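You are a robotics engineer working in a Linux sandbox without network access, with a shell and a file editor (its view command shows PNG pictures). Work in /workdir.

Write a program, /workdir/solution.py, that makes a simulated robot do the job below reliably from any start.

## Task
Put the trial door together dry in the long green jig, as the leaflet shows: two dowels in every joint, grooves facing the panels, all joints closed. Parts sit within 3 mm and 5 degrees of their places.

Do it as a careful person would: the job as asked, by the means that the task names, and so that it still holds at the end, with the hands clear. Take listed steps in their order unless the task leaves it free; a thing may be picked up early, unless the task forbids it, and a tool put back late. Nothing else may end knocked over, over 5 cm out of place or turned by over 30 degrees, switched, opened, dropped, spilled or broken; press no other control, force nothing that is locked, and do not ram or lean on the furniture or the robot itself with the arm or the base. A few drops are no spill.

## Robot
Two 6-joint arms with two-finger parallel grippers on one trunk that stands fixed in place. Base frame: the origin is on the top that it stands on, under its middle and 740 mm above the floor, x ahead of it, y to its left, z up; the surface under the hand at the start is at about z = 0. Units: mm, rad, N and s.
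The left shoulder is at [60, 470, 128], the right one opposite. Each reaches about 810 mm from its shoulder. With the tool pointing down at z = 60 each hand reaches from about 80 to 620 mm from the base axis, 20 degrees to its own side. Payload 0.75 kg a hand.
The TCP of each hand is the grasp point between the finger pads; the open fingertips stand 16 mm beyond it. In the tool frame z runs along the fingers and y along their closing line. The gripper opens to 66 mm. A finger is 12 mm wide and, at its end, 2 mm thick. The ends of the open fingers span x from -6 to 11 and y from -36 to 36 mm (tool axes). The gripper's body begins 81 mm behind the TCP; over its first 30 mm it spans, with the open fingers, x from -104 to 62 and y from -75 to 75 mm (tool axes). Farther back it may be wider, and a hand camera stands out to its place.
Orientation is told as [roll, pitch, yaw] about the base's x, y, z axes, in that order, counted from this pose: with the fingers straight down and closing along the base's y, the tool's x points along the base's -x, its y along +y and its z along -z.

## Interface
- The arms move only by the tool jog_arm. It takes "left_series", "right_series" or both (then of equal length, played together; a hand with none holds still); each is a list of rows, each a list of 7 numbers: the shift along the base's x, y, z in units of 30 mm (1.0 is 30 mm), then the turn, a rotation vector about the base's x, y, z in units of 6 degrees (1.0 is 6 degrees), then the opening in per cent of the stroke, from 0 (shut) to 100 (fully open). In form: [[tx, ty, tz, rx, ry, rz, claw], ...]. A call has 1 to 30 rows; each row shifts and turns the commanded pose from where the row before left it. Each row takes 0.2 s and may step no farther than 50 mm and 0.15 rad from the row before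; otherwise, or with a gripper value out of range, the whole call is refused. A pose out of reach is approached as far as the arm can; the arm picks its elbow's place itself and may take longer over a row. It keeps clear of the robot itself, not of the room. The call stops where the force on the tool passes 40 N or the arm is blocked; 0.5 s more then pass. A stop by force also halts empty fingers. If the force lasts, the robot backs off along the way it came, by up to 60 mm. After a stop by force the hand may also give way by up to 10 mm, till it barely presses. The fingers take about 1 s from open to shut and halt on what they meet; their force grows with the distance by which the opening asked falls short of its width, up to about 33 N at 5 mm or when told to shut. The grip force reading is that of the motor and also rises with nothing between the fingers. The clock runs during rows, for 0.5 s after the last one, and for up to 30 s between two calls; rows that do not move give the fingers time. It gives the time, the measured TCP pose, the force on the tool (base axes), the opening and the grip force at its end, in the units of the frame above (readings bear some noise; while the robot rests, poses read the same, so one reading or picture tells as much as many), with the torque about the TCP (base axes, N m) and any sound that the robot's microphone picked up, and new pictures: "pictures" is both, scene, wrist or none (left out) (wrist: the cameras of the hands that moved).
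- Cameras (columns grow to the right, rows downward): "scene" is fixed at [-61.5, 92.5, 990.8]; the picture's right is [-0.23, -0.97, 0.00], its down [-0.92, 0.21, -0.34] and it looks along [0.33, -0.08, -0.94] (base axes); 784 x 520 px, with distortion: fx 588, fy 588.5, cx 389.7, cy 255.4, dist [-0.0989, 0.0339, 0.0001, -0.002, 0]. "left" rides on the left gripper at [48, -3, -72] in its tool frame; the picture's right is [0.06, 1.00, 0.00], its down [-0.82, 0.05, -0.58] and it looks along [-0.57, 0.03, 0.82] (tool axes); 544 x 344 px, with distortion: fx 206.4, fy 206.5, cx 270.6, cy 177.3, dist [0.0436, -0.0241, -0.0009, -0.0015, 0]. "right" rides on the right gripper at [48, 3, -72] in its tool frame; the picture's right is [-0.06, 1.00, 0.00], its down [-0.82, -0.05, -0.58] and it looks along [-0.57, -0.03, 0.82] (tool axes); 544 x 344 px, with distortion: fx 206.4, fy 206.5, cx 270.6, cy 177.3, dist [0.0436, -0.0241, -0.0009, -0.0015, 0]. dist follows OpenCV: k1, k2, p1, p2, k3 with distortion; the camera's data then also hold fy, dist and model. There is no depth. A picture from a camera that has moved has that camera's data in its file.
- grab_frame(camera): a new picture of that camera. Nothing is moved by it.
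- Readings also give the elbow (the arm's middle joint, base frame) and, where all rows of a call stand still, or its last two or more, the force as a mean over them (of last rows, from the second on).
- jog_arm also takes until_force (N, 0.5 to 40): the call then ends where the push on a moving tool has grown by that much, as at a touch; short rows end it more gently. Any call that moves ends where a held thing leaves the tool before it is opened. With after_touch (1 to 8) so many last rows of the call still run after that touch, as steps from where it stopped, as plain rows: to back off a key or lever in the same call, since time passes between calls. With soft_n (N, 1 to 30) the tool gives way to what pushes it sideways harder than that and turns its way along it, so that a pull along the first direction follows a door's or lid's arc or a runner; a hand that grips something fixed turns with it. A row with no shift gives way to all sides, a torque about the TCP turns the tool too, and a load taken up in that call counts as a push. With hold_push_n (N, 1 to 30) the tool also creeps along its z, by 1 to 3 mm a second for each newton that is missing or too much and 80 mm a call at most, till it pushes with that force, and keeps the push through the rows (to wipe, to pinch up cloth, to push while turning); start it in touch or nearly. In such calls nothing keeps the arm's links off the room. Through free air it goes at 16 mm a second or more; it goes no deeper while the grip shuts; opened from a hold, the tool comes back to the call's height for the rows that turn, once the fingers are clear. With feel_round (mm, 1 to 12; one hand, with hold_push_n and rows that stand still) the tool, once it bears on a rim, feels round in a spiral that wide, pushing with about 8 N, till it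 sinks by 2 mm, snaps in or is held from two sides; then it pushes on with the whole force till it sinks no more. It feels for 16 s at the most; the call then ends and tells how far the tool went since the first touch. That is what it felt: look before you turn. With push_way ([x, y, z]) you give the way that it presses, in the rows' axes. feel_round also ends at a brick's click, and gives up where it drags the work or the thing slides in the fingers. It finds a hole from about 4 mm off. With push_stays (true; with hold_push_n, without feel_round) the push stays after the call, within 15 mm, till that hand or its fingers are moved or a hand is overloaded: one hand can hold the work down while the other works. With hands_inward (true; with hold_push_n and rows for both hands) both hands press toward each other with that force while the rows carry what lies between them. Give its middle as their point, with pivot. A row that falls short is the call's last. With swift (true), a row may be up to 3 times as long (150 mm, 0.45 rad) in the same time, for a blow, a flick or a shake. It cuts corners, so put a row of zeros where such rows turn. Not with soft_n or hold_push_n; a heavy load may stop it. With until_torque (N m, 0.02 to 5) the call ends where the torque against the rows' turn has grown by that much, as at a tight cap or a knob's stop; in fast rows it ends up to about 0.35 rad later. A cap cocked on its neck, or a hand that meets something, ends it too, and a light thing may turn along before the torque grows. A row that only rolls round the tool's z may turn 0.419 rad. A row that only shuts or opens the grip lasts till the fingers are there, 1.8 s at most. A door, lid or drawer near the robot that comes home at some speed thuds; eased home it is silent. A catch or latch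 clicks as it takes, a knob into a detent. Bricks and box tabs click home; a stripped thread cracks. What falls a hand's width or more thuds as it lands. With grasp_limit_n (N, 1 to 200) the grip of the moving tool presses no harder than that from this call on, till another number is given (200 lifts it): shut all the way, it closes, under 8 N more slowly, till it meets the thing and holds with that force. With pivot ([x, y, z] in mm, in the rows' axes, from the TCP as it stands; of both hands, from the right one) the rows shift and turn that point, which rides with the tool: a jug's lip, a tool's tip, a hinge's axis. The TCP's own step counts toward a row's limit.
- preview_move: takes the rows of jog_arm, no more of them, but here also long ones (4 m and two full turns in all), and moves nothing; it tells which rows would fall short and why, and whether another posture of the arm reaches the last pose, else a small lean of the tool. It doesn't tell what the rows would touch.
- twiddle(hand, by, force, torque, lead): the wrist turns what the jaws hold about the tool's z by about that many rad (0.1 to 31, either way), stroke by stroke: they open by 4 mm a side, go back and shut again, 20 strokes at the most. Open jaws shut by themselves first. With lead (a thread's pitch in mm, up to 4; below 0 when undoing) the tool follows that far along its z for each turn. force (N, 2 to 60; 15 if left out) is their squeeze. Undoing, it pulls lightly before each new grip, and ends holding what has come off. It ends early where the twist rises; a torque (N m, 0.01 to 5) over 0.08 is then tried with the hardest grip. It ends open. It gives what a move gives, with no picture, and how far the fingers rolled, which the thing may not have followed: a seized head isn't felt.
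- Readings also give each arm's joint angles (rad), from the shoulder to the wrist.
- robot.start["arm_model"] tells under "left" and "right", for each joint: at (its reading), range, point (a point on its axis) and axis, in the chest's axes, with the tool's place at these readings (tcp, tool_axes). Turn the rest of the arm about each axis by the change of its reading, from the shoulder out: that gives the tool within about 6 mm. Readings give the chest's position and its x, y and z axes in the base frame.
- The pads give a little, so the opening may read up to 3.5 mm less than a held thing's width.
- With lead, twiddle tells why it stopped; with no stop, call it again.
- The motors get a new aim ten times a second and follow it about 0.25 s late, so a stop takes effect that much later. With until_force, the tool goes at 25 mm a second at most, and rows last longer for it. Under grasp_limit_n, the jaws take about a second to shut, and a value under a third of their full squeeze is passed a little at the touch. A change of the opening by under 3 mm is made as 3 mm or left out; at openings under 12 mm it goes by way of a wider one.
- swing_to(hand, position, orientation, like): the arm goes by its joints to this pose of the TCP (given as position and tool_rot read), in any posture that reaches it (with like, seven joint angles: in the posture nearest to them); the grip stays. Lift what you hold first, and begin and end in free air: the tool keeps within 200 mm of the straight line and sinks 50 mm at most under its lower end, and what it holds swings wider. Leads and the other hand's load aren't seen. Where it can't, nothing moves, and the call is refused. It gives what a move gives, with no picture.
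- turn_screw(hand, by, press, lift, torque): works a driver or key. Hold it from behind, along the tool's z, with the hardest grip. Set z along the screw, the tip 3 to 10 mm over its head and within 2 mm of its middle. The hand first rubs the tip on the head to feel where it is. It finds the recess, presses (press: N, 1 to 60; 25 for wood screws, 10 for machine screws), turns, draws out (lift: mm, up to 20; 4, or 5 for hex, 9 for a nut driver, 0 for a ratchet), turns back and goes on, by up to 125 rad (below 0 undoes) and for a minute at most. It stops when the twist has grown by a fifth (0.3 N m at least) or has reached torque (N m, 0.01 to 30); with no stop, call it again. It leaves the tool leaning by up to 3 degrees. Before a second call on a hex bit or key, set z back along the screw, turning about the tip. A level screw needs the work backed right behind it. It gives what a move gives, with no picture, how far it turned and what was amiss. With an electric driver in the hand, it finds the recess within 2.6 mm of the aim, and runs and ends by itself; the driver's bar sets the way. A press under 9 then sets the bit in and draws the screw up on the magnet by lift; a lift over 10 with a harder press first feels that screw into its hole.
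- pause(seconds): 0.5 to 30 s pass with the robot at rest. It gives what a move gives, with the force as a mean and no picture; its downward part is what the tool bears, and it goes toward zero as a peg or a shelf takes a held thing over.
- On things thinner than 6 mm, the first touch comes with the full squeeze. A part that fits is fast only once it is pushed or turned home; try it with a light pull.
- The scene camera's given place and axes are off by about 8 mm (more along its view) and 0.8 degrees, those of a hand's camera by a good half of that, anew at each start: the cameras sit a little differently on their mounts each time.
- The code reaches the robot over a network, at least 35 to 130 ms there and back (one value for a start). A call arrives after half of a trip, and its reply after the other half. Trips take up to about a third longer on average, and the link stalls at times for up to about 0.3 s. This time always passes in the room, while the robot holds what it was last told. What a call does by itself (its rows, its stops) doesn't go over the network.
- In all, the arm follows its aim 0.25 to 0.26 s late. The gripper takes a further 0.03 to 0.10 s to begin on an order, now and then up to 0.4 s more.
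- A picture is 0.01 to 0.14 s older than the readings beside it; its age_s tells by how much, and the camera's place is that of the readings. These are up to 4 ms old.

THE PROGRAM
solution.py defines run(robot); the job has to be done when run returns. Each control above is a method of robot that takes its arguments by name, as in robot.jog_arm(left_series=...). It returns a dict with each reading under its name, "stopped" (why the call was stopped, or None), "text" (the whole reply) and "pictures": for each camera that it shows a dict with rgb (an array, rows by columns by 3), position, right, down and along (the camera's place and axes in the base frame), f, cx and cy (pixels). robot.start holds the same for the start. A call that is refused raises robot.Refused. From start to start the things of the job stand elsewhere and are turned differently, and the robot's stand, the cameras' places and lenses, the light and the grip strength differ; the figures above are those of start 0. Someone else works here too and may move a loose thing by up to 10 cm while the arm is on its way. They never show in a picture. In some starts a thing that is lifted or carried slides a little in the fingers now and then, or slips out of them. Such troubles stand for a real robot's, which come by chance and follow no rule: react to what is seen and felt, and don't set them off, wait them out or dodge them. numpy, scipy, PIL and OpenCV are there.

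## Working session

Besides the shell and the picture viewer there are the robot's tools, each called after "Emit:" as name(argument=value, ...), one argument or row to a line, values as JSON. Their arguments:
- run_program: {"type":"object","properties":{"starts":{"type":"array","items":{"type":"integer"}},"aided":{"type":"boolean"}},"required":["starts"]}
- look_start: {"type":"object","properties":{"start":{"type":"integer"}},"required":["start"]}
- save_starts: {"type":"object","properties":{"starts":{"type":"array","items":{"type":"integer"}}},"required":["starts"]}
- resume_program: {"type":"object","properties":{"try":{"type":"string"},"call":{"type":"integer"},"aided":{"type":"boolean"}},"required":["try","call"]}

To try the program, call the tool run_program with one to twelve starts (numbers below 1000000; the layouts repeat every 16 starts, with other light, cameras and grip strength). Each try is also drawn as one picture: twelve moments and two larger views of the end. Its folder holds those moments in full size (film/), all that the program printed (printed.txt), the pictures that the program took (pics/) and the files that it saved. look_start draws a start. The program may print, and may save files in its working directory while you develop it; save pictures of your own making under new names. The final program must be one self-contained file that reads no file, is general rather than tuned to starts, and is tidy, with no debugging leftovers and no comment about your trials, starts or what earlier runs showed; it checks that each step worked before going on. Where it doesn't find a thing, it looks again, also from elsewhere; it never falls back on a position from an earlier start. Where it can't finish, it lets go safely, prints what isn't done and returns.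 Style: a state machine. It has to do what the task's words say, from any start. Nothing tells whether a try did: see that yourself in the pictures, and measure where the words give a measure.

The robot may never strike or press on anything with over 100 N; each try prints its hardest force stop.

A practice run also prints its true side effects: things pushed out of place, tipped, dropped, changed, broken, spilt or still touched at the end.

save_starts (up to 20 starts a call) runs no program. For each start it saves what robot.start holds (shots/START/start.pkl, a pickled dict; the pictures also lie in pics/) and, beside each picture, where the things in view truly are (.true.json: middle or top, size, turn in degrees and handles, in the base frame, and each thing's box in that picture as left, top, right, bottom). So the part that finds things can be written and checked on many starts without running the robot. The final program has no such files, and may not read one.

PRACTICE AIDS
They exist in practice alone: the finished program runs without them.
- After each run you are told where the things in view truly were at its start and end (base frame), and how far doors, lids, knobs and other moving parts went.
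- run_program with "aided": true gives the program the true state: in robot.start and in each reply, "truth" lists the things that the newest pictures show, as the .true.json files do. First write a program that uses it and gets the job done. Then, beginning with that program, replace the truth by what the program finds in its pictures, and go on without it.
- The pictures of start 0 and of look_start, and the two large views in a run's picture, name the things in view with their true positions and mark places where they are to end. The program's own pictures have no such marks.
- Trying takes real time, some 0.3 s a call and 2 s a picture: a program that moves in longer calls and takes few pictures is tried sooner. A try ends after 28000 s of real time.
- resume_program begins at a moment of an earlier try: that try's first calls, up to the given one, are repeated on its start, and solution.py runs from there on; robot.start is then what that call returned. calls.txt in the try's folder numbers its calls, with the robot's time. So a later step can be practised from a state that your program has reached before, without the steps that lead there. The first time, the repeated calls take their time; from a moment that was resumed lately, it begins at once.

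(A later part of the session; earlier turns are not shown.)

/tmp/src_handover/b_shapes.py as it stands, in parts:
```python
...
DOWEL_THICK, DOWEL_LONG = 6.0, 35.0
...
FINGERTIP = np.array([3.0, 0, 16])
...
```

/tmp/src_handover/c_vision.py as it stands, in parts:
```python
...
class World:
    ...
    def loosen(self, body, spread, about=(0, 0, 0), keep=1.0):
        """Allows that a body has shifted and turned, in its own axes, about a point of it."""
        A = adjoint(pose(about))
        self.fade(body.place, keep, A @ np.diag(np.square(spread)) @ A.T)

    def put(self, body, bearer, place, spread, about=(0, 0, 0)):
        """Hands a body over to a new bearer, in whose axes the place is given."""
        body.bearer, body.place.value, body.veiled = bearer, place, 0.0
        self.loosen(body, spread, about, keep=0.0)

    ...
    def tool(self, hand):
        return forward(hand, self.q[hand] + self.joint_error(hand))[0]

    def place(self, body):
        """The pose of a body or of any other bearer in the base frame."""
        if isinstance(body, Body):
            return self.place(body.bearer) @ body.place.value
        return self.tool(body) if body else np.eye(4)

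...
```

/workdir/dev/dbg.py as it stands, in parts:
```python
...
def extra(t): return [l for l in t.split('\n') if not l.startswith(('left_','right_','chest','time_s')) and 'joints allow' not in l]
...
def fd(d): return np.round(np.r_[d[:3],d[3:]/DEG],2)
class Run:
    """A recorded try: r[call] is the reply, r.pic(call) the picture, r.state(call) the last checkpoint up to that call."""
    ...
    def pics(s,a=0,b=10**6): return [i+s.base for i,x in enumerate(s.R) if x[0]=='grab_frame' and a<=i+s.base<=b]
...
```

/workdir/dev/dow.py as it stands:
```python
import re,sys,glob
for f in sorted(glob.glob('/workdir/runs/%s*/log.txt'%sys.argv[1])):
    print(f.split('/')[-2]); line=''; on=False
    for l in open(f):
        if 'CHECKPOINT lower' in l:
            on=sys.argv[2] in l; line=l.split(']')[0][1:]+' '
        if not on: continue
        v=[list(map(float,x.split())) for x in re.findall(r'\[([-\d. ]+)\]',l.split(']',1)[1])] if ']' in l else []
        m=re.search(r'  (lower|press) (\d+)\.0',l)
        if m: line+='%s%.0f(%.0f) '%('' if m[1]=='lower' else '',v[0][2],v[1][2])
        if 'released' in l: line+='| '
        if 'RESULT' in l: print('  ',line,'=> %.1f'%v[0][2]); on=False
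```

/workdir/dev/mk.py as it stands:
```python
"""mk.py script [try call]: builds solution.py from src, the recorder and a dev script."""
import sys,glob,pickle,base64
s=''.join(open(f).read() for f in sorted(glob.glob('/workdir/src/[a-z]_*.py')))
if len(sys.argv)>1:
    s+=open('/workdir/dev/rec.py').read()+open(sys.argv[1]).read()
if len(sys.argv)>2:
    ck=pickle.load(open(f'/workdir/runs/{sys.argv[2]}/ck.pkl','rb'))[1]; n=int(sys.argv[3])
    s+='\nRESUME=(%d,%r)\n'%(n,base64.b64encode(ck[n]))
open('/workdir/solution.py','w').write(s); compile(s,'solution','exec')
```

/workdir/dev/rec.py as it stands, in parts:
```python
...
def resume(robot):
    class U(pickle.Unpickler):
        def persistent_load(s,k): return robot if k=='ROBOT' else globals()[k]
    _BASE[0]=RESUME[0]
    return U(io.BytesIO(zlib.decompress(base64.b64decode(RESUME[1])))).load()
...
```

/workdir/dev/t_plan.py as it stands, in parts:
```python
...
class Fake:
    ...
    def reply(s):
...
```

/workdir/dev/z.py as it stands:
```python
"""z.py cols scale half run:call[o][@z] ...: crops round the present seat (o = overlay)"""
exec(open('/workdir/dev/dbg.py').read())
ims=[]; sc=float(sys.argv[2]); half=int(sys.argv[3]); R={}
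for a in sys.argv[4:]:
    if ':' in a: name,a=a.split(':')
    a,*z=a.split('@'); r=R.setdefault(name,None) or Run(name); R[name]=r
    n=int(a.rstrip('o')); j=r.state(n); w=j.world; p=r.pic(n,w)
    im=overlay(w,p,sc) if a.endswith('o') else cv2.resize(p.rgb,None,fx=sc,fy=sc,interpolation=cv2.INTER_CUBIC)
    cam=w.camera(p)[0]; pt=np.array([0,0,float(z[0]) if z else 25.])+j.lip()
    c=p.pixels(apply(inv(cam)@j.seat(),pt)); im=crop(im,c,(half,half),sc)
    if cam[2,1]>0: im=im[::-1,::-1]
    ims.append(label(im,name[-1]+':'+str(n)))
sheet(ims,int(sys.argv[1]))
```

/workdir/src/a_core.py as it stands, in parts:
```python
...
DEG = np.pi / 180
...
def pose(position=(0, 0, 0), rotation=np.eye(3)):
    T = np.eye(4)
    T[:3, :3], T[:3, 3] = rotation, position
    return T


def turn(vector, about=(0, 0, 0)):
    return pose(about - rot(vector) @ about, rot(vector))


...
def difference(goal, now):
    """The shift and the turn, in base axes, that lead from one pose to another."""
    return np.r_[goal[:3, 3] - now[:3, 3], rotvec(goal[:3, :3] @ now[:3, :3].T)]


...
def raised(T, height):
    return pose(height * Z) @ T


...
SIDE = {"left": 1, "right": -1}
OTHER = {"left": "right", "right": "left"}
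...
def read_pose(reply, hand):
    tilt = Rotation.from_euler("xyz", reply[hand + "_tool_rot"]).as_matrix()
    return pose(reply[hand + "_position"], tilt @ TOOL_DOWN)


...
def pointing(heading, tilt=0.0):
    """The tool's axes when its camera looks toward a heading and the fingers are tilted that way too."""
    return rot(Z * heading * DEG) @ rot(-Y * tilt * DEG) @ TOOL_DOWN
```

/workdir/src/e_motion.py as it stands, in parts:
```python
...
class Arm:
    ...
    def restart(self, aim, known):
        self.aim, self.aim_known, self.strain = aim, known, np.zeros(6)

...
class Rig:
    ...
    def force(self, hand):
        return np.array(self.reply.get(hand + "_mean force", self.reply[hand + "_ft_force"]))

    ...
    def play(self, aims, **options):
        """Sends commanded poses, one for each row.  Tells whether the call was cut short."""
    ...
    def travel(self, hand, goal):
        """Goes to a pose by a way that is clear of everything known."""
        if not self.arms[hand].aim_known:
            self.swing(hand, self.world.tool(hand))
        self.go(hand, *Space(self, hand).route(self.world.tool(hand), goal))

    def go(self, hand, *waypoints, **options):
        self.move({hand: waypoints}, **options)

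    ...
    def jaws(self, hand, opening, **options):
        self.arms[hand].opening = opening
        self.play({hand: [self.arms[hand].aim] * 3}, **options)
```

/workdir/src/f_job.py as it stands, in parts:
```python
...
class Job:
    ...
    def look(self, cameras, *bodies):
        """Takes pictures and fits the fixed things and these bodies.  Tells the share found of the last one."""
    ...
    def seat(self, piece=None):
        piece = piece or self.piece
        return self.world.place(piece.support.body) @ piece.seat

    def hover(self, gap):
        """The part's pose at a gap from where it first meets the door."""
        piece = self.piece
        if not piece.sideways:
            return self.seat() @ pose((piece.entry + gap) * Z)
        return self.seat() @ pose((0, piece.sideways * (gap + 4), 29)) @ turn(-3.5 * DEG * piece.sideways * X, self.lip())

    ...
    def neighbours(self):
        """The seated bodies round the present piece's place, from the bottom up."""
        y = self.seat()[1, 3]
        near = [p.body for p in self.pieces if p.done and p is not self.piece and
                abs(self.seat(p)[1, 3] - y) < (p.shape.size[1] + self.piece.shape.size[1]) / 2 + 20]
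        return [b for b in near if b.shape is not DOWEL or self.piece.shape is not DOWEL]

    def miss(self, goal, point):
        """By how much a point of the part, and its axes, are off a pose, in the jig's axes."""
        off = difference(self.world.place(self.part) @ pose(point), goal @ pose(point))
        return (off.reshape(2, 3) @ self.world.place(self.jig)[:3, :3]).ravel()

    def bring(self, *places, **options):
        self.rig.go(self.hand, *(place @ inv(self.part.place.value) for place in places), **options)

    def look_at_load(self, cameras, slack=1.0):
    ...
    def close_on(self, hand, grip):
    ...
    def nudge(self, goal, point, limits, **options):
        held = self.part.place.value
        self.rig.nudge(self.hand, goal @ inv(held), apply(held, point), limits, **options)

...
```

View /workdir/pics/a.png

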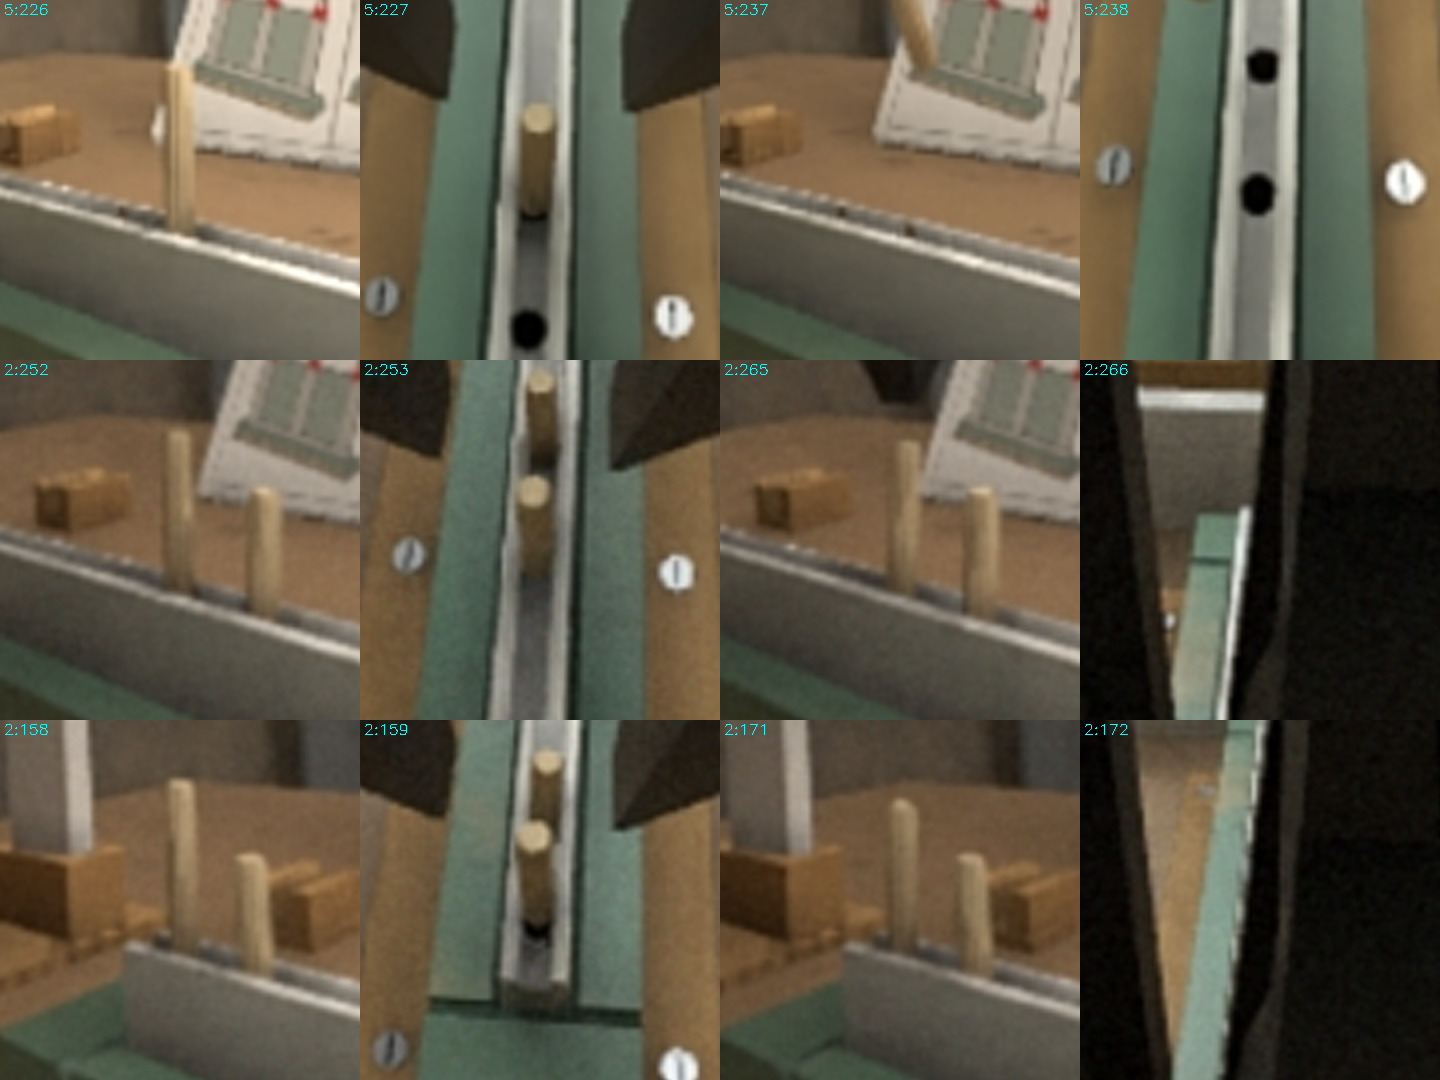

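```bash
cd /workdir
cat > dev/x2.py <<'E'
def slip(j):
    w=j.world; before=j.part.place.value.copy()
    w.loosen(j.part,(0.02,0.3,3,0.02,0.002,1e-4),25*Z); s=j.look([j.hand],j.part); j.look([OTHER[j.hand]],j.pieces[0].body,j.part)
    return 'slip %s share %.2f'%(fd(difference(j.part.place.value,before)),s)
def show(j,t): print(t,'tool',fd(j.miss(j.seat(),0*Z)),'F',j.rig.force(j.hand),slip(j),'->%.1f'%j.miss(j.seat(),0*Z)[2])
def regrip(j,depth):
    g=pose((0,0,DOWEL_LONG-depth),pointing(-90*SIDE[j.hand]))@pose(-FINGERTIP); j.close_on(j.hand,g); show(j,'gripped')
@recorded
def run(robot):
    j=resume(robot); rig=j.rig; w=j.world
    regrip(j,18)
    for push in (4,8,12,16,20,24):
        rig.go(j.hand,raised(w.tool(j.hand),-1),step=2,push=-push*Z); show(j,push)
        if j.miss(j.seat(),0*Z)[2]<1: break
    rig.go(j.hand,w.tool(j.hand),push=0*Z); rig.jaws(j.hand,20); rig.go(j.hand,raised(w.tool(j.hand),30)); j.look(SIDE)
E
python3 dev/mk.py dev/x2.py 019_start2 159
```

```text
(no output)
```

Emit:
resume_program(
  try="019_start2",
  call=159,
)

```text
start 2: the program ran to its end; ended at 280 s after 27 calls; force stops 0; side effects: none; picture: runs/020_start2/film.png
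truly, at the start (base frame, mm): 
truly, at the end (base frame, mm): 
gripped tool [-1.08 -0.41 13.34  0.19  0.62 -0.12] F [-0.35 -0.04  2.87] slip [-0.7   0.2  -1.33 -0.12 -0.69 -0.  ] share 0.00 ->14.3
4 tool [ 0.13 -0.93 14.12 -0.54  0.48 -0.16] F [ 1.3 -0.5 13. ] slip [ 0.12 -0.02  2.27  0.01  0.15 -0.  ] share 0.00 ->11.8
8 tool [ 0.8  -0.99 11.02 -0.56  0.39 -0.1 ] F [ 3.2 -2.  20.1] slip [ 0.16  0.    0.02  0.    0.27 -0.  ] share 0.00 ->11.0
12 tool [ 0.54 -1.12 10.96 -0.4   0.51 -0.09] F [ 0.3  0.1 18. ] slip [ 0.19  0.01  0.   -0.02  0.1  -0.  ] share 0.00 ->11.0
16 tool [ 0.51 -0.95 10.62 -0.32  0.52 -0.08] F [-1.   0.5 19.7] slip [ 0.06  0.01 -0.02 -0.01  0.   -0.  ] share 0.00 ->10.5
20 tool [ 0.13 -0.95  8.4  -0.25  0.62  0.03] F [ 2.4 -2.2 21.2] slip [-0.05  0.01 -0.01 -0.01 -0.11  0.  ] share 0.00 ->8.3
24 tool [-0.57 -0.31  2.55  0.21  0.94 -0.08] F [ 2.6 -2.8 20.9] slip [-0.02  0.   -0.01 -0.   -0.03  0.  ] share 0.00 ->2.5
```

```bash
cd /workdir && grep look runs/020_start2/log.txt | tr '\n' ';' | cut -c1-900; python3 dev/z.py 6 3 42 020_start2:163 166 169 172 178 181 162 165 168 177 180 186
```

```text
[162]   look left 0.67/344 0.98/82 0.00/0;[163]   look right 0.91/128 0.00/0 0.90/239 0.77/22;[165]   look left 0.81/310 0.99/84 0.00/0;[166]   look right 0.92/127 0.00/0 0.98/247 0.79/19;[168]   look left 0.80/298 1.00/81 0.00/0;[169]   look right 0.91/126 0.00/0 0.98/247 0.62/16;[171]   look left 0.84/317 0.99/83 0.00/0;[172]   look right 0.91/125 0.00/0 0.96/248 0.89/18;[174]   look left 0.85/341 0.99/81 0.00/0;[175]   look right 0.92/126 0.00/0 0.98/247 0.50/16;[177]   look left 0.85/352 1.00/81 0.00/0;[178]   look right 0.92/125 0.00/0 0.98/247 0.77/13;[180]   look left 0.80/331 0.97/78 0.00/0;[181]   look right 0.91/128 0.00/0 0.98/248 0.00/0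;[185]   look left 0.81/385 0.99/77;[186]   look right 0.91/128 0.00/0;
```

View /workdir/pics/a.png

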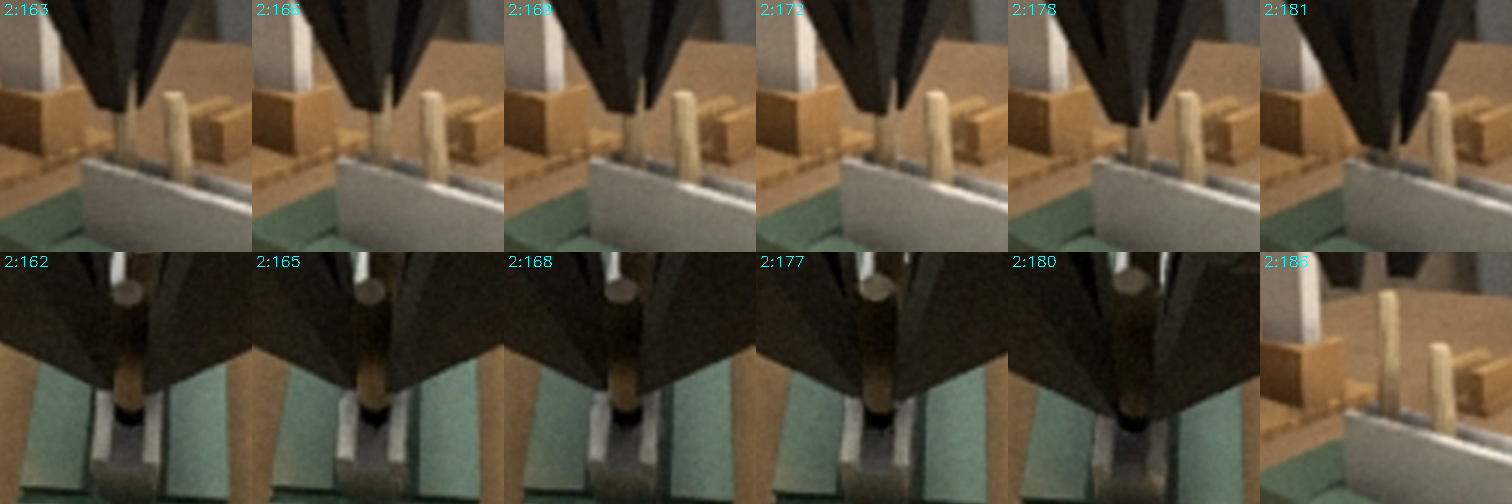

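```bash
cd /workdir && cat > dev/x2lib.py <<'E'
def regrip(j,depth):
    g=pose((0,0,DOWEL_LONG-depth),pointing(-90*SIDE[j.hand]))@pose(-FINGERTIP); j.rig.travel(j.hand,raised(j.world.place(j.part)@g,30)); j.close_on(j.hand,g)
def st(j,t): print(' ',t,fd(j.miss(j.seat(),0*Z)),j.rig.force(j.hand))
def measure(j,t):
    rig,w=j.rig,j.world
    if rig.arms[j.hand].aim_known: rig.go(j.hand,w.tool(j.hand),push=0*Z)
    rig.jaws(j.hand,20); w.put(j.part,j.piece.support.body,j.piece.seat@pose(7*Z),(.3,.3,5,.02,.02,1e-4),10*Z)
    rig.go(j.hand,raised(w.tool(j.hand),34)); s=j.look([OTHER[j.hand],j.hand],*j.neighbours(),j.part)
    m=j.miss(j.seat(),0*Z); print(t,'=>',fd(m),'%.2f'%s); return m[2]
def twist(j,push):
    rig,w,h=j.rig,j.world,j.hand
    rig.go(h,raised(w.tool(h),-1),step=2,push=-push*Z); st(j,'push')
    for k in range(2):
        T,c=raised(w.tool(h),-1),w.place(j.part)[:3,3]
        rig.go(h,*[turn(Z*a*DEG,c)@T for a in (20,-20,0)],step=12,push=-push*Z); st(j,'twist')
def rock(j,push,amp):
    rig,w,h=j.rig,j.world,j.hand
    rig.go(h,raised(w.tool(h),-1),step=2,push=-push*Z); st(j,'push')
    for k in range(2):
        T,c=raised(w.tool(h),-1),w.place(j.part)[:3,3]
        rig.go(h,*[turn(np.array([np.cos(a),np.sin(a),0])*amp*DEG*np.sin(a/4),c)@T for a in np.linspace(0,4*np.pi,17)],step=12,push=-push*Z); st(j,'rock')
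def builtin(j,**k):
    rig,h=j.rig,j.hand
    rig.play({h:[rig.arms[h].aim]*25},**k); print('  ',extra(rig.reply['text']),rig.reply['stopped']); st(j,str(k)); rig.arms[h].restart(read_pose(rig.reply,h),False)
E
cat dev/x2lib.py > dev/x2.py; cat >> dev/x2.py <<'E'
@recorded
def run(robot):
    j=resume(robot)
    for t,f in (('twist',lambda:twist(j,10)),('rock',lambda:rock(j,10,2)),('feel',lambda:builtin(j,hold_push_n=12,feel_round=2))):
        regrip(j,14); f()
        if measure(j,t)<3: break
E
python3 dev/mk.py dev/x2.py 019_start2 159
```

```text
(no output)
```

Emit:
resume_program(
  try="019_start2",
  call=159,
)

```text
start 2: the program ran to its end; ended at 331 s after 30 calls; force stops 0; side effects: none; picture: runs/021_start2/film.png
truly, at the start (base frame, mm): 
truly, at the end (base frame, mm): 
  push [ 0.44 -0.72 13.15  0.02  0.37  0.39] [ 1.8 -2.5 19.2]
  twist [ 0.89 -1.   11.06 -0.09  0.42  0.58] [-0.8  2.1 11.2]
  twist [ 0.62 -1.02  9.2  -0.2   0.55  0.8 ] [-3.9  4.3 10.9]
twist => [ 0.   -0.15  9.79  2.31  0.67 -0.01] 0.68
  push [ 0.86 -0.15  9.68  2.31  0.18 -0.16] [ 0.8 -1.  18.1]
  rock [ 0.34 -0.65  9.    2.   -0.11 -0.39] [ 0.9 -2.8 16.9]
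  rock [-0.15 -0.99  7.79  1.72 -0.49 -0.57] [-0.3  1.  14.4]
rock => [ 0.   -0.18  8.99  2.21  0.52 -0.01] 0.80
   ['the left tool went since the first touch: [-0.6, -0.1, -6.1]'] None
  {'hold_push_n': 12, 'feel_round': 2} [ 0.47 -1.05  2.81  1.62  0.28 -0.6 ] [-1.96 -0.81 10.96]
feel => [ 0.09 -0.    4.29  2.41  0.71 -0.01] 0.79
```

```bash
cd /workdir && cat dev/x2lib.py > dev/x2.py; cat >> dev/x2.py <<'E'
@recorded
def run(robot):
    j=resume(robot)
    for t,f in (('hold',lambda:builtin(j,hold_push_n=13)),('soft',lambda:builtin(j,hold_push_n=13,soft_n=1)),('feel',lambda:builtin(j,hold_push_n=13,feel_round=2))):
        regrip(j,14)
        for k in range(3): t0=j.rig.reply['time_s']; f(); print('   dt %.1f'%(j.rig.reply['time_s']-t0))
        if measure(j,t)<3: break
E
python3 dev/mk.py dev/x2.py 019_start2 159
```

```text
(no output)
```

Emit:
resume_program(
  try="019_start2",
  call=159,
)

```text
start 2: the program ran to its end; ended at 373 s after 32 calls; force stops 0; side effects: none; picture: runs/022_start2/film.png
truly, at the start (base frame, mm): 
truly, at the end (base frame, mm): 
   [] None
  {'hold_push_n': 13} [ 1.1  -1.86 12.29 -0.41  0.06  0.55] [-0.47 -0.33 15.43]
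   dt 5.7
   [] None
  {'hold_push_n': 13} [ 1.06 -2.19 11.96 -0.52  0.04  0.56] [ 0.37 -1.65 16.08]
   dt 5.6
   [] None
  {'hold_push_n': 13} [ 0.96 -2.38 11.92 -0.57  0.06  0.57] [ 0.57 -1.91 15.75]
   dt 5.7
hold => [-0.   -0.01 10.37  0.1  -1.23  0.  ] 0.55
   [] None
  {'hold_push_n': 13, 'soft_n': 1} [ 0.75 -1.04  8.49 -0.21 -1.88 -0.12] [-2.16  2.57 14.93]
   dt 5.7
   [] None
  {'hold_push_n': 13, 'soft_n': 1} [ 0.79 -1.17  8.34 -0.2  -1.87 -0.12] [-3.07  3.7  15.83]
   dt 5.7
   [] None
  {'hold_push_n': 13, 'soft_n': 1} [ 0.82 -1.15  8.25 -0.19 -1.89 -0.12] [-3.06  3.83 15.86]
   dt 5.6
soft => [ 0.15 -0.01 10.34  0.2  -1.64  0.  ] 0.65
   ['the left tool went since the first touch: [-0.1, 1.6, -14.2]', 'stopped in row 25 (left hand): it sank and bears again, or is held from two sides; the commanded pose is now the measured one'] stopped in row 25 (left hand): it sank and bears again, or is held from two sides; the commanded pose is now the measured one
  {'hold_push_n': 13, 'feel_round': 2} [ 0.87  1.39 -4.02 -0.3  -2.08  0.9 ] [-2.29  1.71 10.88]
   dt 17.2
   ['the left tool went since the first touch: [-0.1, 0.0, -0.3]'] None
  {'hold_push_n': 13, 'feel_round': 2} [ 0.97  0.97 -4.28 -0.84 -2.22 -0.27] [-5.2   2.39 10.84]
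   dt 17.4
   ['the left tool went since the first touch: [-0.2, 0.0, 0.0]'] None
  {'hold_push_n': 13, 'feel_round': 2} [ 0.81  0.7  -4.43 -1.4  -2.48  0.94] [-4.7   2.43 11.23]
   dt 17.0
feel => [-0.05  0.05  1.    0.16  0.09  0.  ] 0.58
```

```bash
cd /workdir && cat dev/x2lib.py > dev/x2.py; cat >> dev/x2.py <<'E'
@recorded
def run(robot):
    j=resume(robot); rig,w,h=j.rig,j.world,j.hand
    regrip(j,12)
    for dx,dy in ((0,0),(0,.6),(0,1.2),(0,1.8),(0,-.6),(0,-1.2),(0,-1.8),(0,5),(0.8,0),(-0.8,0),(5,0)):
        j.bring(j.hover(4),step=3); F=rig.force(h); j.look_at_load(SIDE,4)
        lim=np.array([.25,.25,1.5,.012,.012,.1])
        for _ in range(6):
            j.nudge(j.hover(3)@pose((dx,dy,0)),0*Z,lim)
            if (np.abs(j.miss(j.hover(3)@pose((dx,dy,0)),0*Z))<lim).all(): break
        j.look_at_load(SIDE,2); s='up %.0f %s'%(F[2],fd(j.miss(j.seat(),0*Z))[:5])
        for z,push in ((15,0),(13,0),(11,0),(10,3)):
            j.nudge(j.seat()@pose((dx,dy,z)),0*Z,lim,push=-push*Z); m=j.miss(j.seat(),0*Z); s+=' %s %.0f'%(np.round(m[:3],1),rig.force(h)[2])
            if rig.force(h)[2]>6: break
        print(s); j.look(SIDE)
E
python3 dev/mk.py dev/x2.py 019_start2 159
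```

```text
(no output)
```

Emit:
resume_program(
  try="019_start2",
  call=159,
)

```text
start 2: the program ran to its end; ended at 419 s after 183 calls; force stops 0; side effects: door dowel is still touched; picture: runs/023_start2/film.png
truly, at the start (base frame, mm): 
truly, at the end (base frame, mm): 
up -7 [-0.05 -0.34 18.93  0.4  -0.16] [ 0.1 -0.2 17.6] 1 [-0.2 -0.2 16.7] 2 [ 0.4  0.2 12.6] 3 [ 0.5  0.2 12.6] 4
up -1 [-0.58  0.44 17.68  0.74 -0.02] [-0.3  0.6 17.9] 3 [ 0.1  1.4 13.4] 3 [ 0.7  1.4 12.5] 4 [ 0.8  1.5 12.5] 9
up -1 [-0.4   1.27 16.6   0.76  0.13] [-0.3  1.3 16.6] 0 [ 1.4  1.7 13.9] 1 [ 1.1  1.9 11.9] 3 [ 1.3  1.8 11.9] 9
up -1 [-0.48  0.65 17.99  0.23 -0.27] [ 0.3  2.  14.9] 4 [-0.9  1.5 12.7] 3 [ 0.8  2.6 12.5] 3 [-0.4  2.1 11.5] 3
up -5 [-1.32 -0.03 16.3  -0.63  0.81] [ 1.3 -1.  16.3] -1 [ 0.4 -1.5 14.1] 2 [ 0.  -0.9 11.6] 4 [-0.1 -0.8 11.5] 6
up -5 [ 0.11 -1.29 17.83  0.56 -0.57] [-0.6 -1.9 15.9] -0 [-0.2 -1.5 14.4] 1 [ 0.2 -1.4 12.7] 0 [ 0.3 -1.3 10.7] 2
up -2 [ 1.94 -1.66 20.49 -0.72 -0.08] [ 0.3 -3.  14.5] 3 [ 0.9 -1.  13.7] -0 [-0.6 -1.8 12.4] 3 [ 0.2 -0.8 10.9] 4
up -4 [ 1.34  5.17 19.15  1.77 -0.37] [ 0.6  3.5 16.1] 4 [-1.   5.  14.3] 1 [ 0.5  6.8 11. ] 2 [ 0.7  5.8 10.2] 4
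up -2 [ 1.77 -0.08 16.22 -0.97 -0.5 ] [ 0.9 -1.3 13.4] 1 [ 1.2  0.6 12.7] 0 [ 0.2 -0.3 12.5] 0 [ 1.1  0.9 11.7] 1
up -5 [-1.32 -0.33 19.6  -1.19  0.28] [-0.1 -1.3 15.2] 0 [-1.1  0.5 13. ] -2 [-1.   0.7 10.7] 0 [-0.3 -1.   9.5] 3
up -6 [ 5.32 -1.34 18.17  0.07 -1.66] [ 3.9  1.6 14. ] -2 [ 4.8 -0.2 13.9] 0 [ 4.6 -1.5 11.5] -1 [ 4.5  0.4 11.3] 1
```

```bash
cd /workdir && python3 - <<'E'
exec(open('/workdir/dev/dbg.py').read())
r=Run('023_start2'); P=r.pics(); L=P[4::6]; R=P[5::6]; idx=(0,2,6,7,9,10)
import os; os.system('python3 dev/z.py 6 5 25 023_start2:'+' '.join('%d@15'%x[i] for x in (L,R) for i in idx)+' '+' '.join('%do@15'%R[i] for i in idx))
E
```

```text
(no output)
```

View /workdir/pics/a.png

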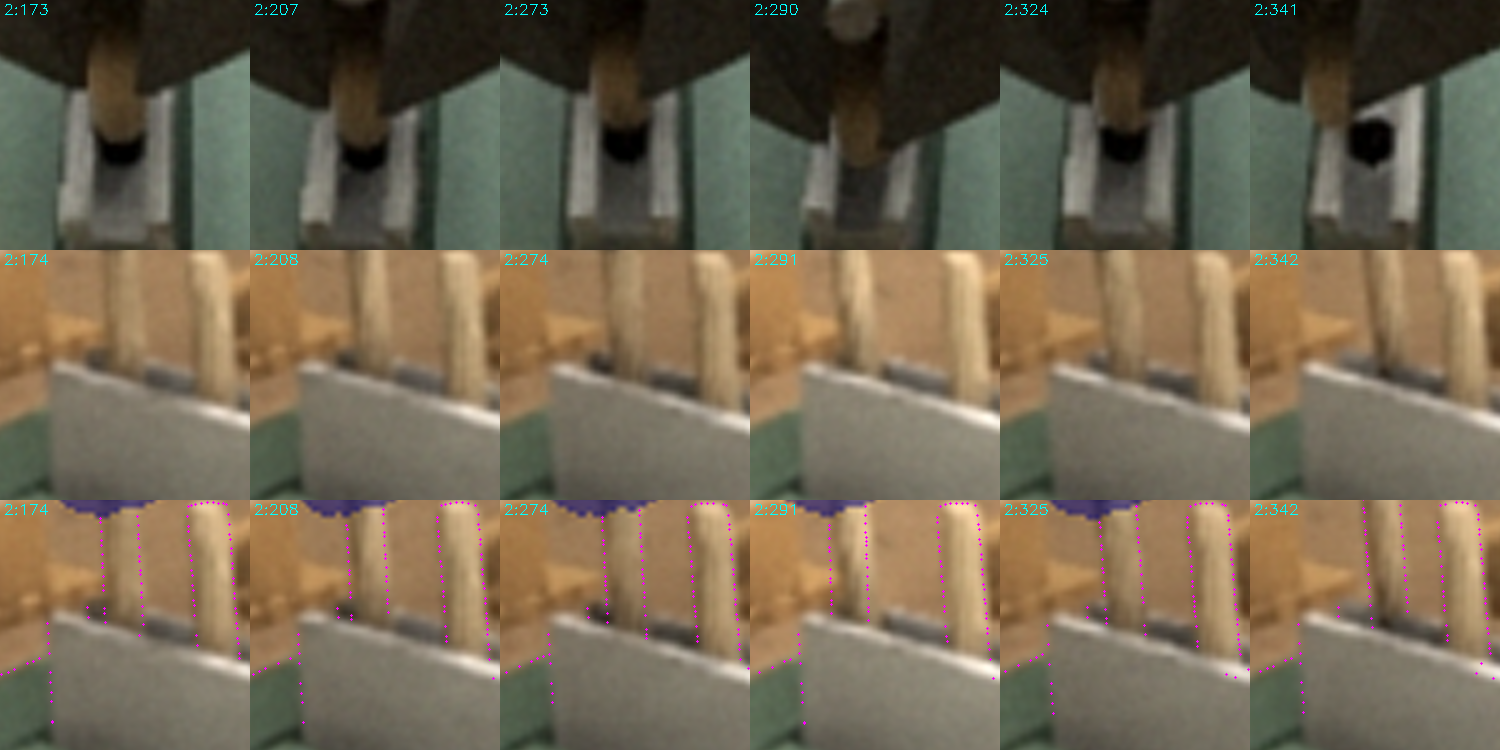

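```bash
cd /workdir
dev/lr 019_start6 396 561 150 | grep -v "look\|nudge\|## \(check\|choose\|reach\|grasp\)\|grasp off\|width\|lifted"
```

```text
[396] watch right 180 57 72 12
[400] held [-0. 0.41 -0.45 -0. -0.01 -0.48]
[400] ## align right stile t=695
[407] align [ 1.07 0.37 -0.76 0.67 0.35 -0.46]
[410] align [-0.08 -0.07 -0.56 0.57 0.63 -0.43]
[410] ## lower right stile t=703
[411] lower 0.0 [ 0.45 -1.16 23.6 0.52 0.3 -0.66] [ 1.6 -1.8 2.9]
[412] lower 4.0 [-2.1 0.79 17.36 1.27 0.71 -1.23] [-1.8 4.1 3.4]
[413] lower 4.0 [ 0.28 -1.59 15.87 1.08 0.24 -1.79] [-0.7 2.5 5.7]
[414] lower 8.0 [ 0.1 -0.56 13.17 1.49 0.75 -1. ] [ 2.1 -2.9 13. ]
[416] lowered [ 0.29 0.29 13.62 1.7 0.73 -1.1 ]
[416] ## release right stile t=716
[418] opened [ 0.58 0.73 12.78 1.81 0.72 -1.09] [-1.95 3.83 0.54]
[421] released right stile [-0.06 0.01 13.71 1.16 0.45 -0.16]
[421] ## press right stile t=720
[429] press right 0 [ 1.32 -3.6 13.68] [ 1.93 -4. 16.23]
[430] press 4.0 [-1.51 -3.49 16.14] [-3.2 -5.9 -5.1]
[431] press 9.0 [ 0.98 1.49 15.4 ] [-2.9 -5.8 5.4]
[432] press 14.0 [-1.22 -2.51 14.9 ] [-2.6 -4.9 -0.4]
[433] press 19.0 [ 4.07 2.26 11.71] [ 0.7 -0.5 15.9]
[434] press 19.0 [-2.4 -1.29 11.05] [-2.7 -3. 7. ]
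[435] press 24.0 [ 4.23 -0.17 8.1 ] [-1.3 -4.1 18.2]
[436] press 24.0 [-1.93 -1.58 6.83] [-0.2 -2.5 11.2]
[437] eased [-1.84 -1.15 7.1 ] [ 0.4 -0.8 -1.8]
[440] RESULT right stile [-0.07 -0.01 6.83 0. 0. 0. ]
[440] grip right 20 0 18 30.6 41
[440] grip right 20 0 21 28.2 47
[447] held [-1.37 1.08 1.8 -0.43 0.52 -0.23]
[447] ## carry right panel t=786
[448] watch left 180 45 72 12
[453] held [ 2.38 6.59 3.55 1.38 -0.74 -0.59]
[453] ## align right panel t=808
[457] align [ 0.37 -1.32 -0.68 -0.04 0.45 0.06]
[457] ## slide right panel t=810
[458] slid [-1.23 -2.84 3.74 -3.28 0.02 0.19] [ 7.4 12.5 5.4]
[460] slid [-1.2 13.85 -0.61 2.1 0.15 0.49]
[463] swung [ 0.23 6.26 -0.48 2.85 1.2 0.58] [ 3.42 -1.24 -0.57 2.85 1.2 0.58] [ 4.9 11.1 4.7]
[470] align [-1.31 -2.14 -2.08 -1.05 0.48 0.47]
[475] align [-0.97 -0.8 0.49 -0.53 0.29 0.06]
[481] align [-0.98 -0.38 0.3 -0.36 0.42 0.19]
[481] ## lower right panel t=834
[482] lower 0.0 [ 0.7 0.48 6.95 -0.64 0.32 0.16] [-4.2 -7.1 -1.4]
[483] lower 0.0 [ 0.45 0.11 4.09 -0.94 0.47 -0.03] [-2.1 -3. 1.4]
[484] lower 0.0 [ 1.37 1.53 3.93 -0.71 0.37 -0.24] [-1.3 -1.4 4.3]
[485] lower 4.0 [ 0.47 -1.11 1.07 -1.33 0.66 -0.45] [-5.2 -8.1 5. ]
[486] lower 4.0 [ 1.48 -0.43 1.08 -1.1 0.65 -0.01] [ 0. -0.6 10.2]
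[487] lower 8.0 [ 1.38 -0.89 0.83 -1.28 0.72 -0.05] [ 1.5 -2.2 15.2]
[489] lowered [-0.18 -1.79 1.38 -0.99 0.79 -0.08]
[489] ## release right panel t=849
[491] opened [-1.32 -1.29 1.5 -0.87 1.03 -0.05] [-0.97 -1.52 -0.65]
[494] released right panel [-0.09 -1.13 1.67 -0.28 0.52 -0.11]
[496] RESULT right panel [-0.12 -1.35 1.71 -0.54 0.51 -0.16]
[496] grip left 20 0 0 12.5 56
[507] held [-0.61 0.32 0.31 -0.24 0.23 0.03]
[507] ## carry muntin t=882
[509] watch right 180 57 72 12
[513] held [-0.39 0.4 0.35 -0.23 0.15 -0.06]
[513] ## align muntin t=907
[517] align [-0.03 0.79 -1.65 -0.23 0.12 -0.06]
[517] ## slide muntin t=910
[518] slid [-1.49 -2.11 0.97 -2.97 0.26 0.13] [-7. 13. -8.5]
[520] slid [ 0.01 -0.94 0.94 -2.64 1.42 -0.02]
[523] swung [ 0.81 -0.45 0.8 -1.39 0.44 0.17] [ 1.97 3.14 0.82 -1.39 0.44 0.17] [-4.1 10.3 -4.7]
[530] align [ 0.81 0.01 1.48 -0.52 0.12 -0.21]
[530] ## lower muntin t=926
[531] lower 0.0 [-2.06 0.17 23.88 -0.18 0.41 0.29] [-5.1 13.2 -4.5]
[532] lower 0.0 [-1.15 -0.63 21.79 -0.04 0.39 -0.64] [-2.1 8.1 3.3]
[533] lower 0.0 [-0.73 -0.88 19.61 0.08 0.42 -0.12] [-2.4 6.8 3.5]
[534] lower 0.0 [-0.97 -0.76 19.24 0.2 0.53 0.59] [-6. 13.7 1.4]
[535] lower 4.0 [-0.92 -3.03 10.61 0.6 0.83 -0.12] [ 4.3 -7.5 16. ]
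[536] lower 4.0 [-1.5 1.06 5.87 1.76 0.92 0.71] [-5.2 10.5 2.8]
[537] lower 4.0 [-1.43 3.15 3.26 0.42 0.23 -0.17] [-1.5 5.5 -5.2]
[538] lower 4.0 [-0.06 -5.04 0.62 -0.46 0.1 0.28] [ 1.9 -5.5 13.5]
[539] lower 4.0 [ 0.38 1.99 -1.06 0.7 0.23 0.11] [ 1.9 -4.4 12.4]
[541] lowered [ 0.33 0.24 0.38 -0.04 0.53 -0.13]
[541] ## release muntin t=951
[543] opened [ 0.26 0.53 -1.62 0.17 0.65 -0.13] [0.08 0. 3.15]
[546] released muntin [ 0.35 -0.07 -0.01 0.07 1.54 -0.02]
[546] ## press muntin t=955
[552] press left 0 [ 5.35 -0.18 0.35] [5.28 0.41 0.92]
[553] press 4.0 [-1.23 1.1 0.8 ] [ 8.1 -13.6 9.2]
[554] press 9.0 [1.65 0.81 0.35] [-0.7 2.4 17.6]
[555] press 14.0 [1.95 0.59 0.36] [ 2.8 -3.7 22.5]
[556] press 19.0 [-0.01 0.71 0.23] [-3.6 9.3 14.8]
[557] press 24.0 [-1.92 0.74 -0.05] [-8.2 14. 15.9]
[558] eased [-1.57 0.48 0.16] [-0.5 2.6 10.9]
[561] RESULT muntin [-0.15 0.04 0.59 0.26 -0.03 -0.01]
[561] grip right 20 30 42 2.1 40
[561] grip right 16 30 42 5.1 39
[561] grip right 12 15 45 4.9 36
[561] grip right 12 30 45 4.7 45
```

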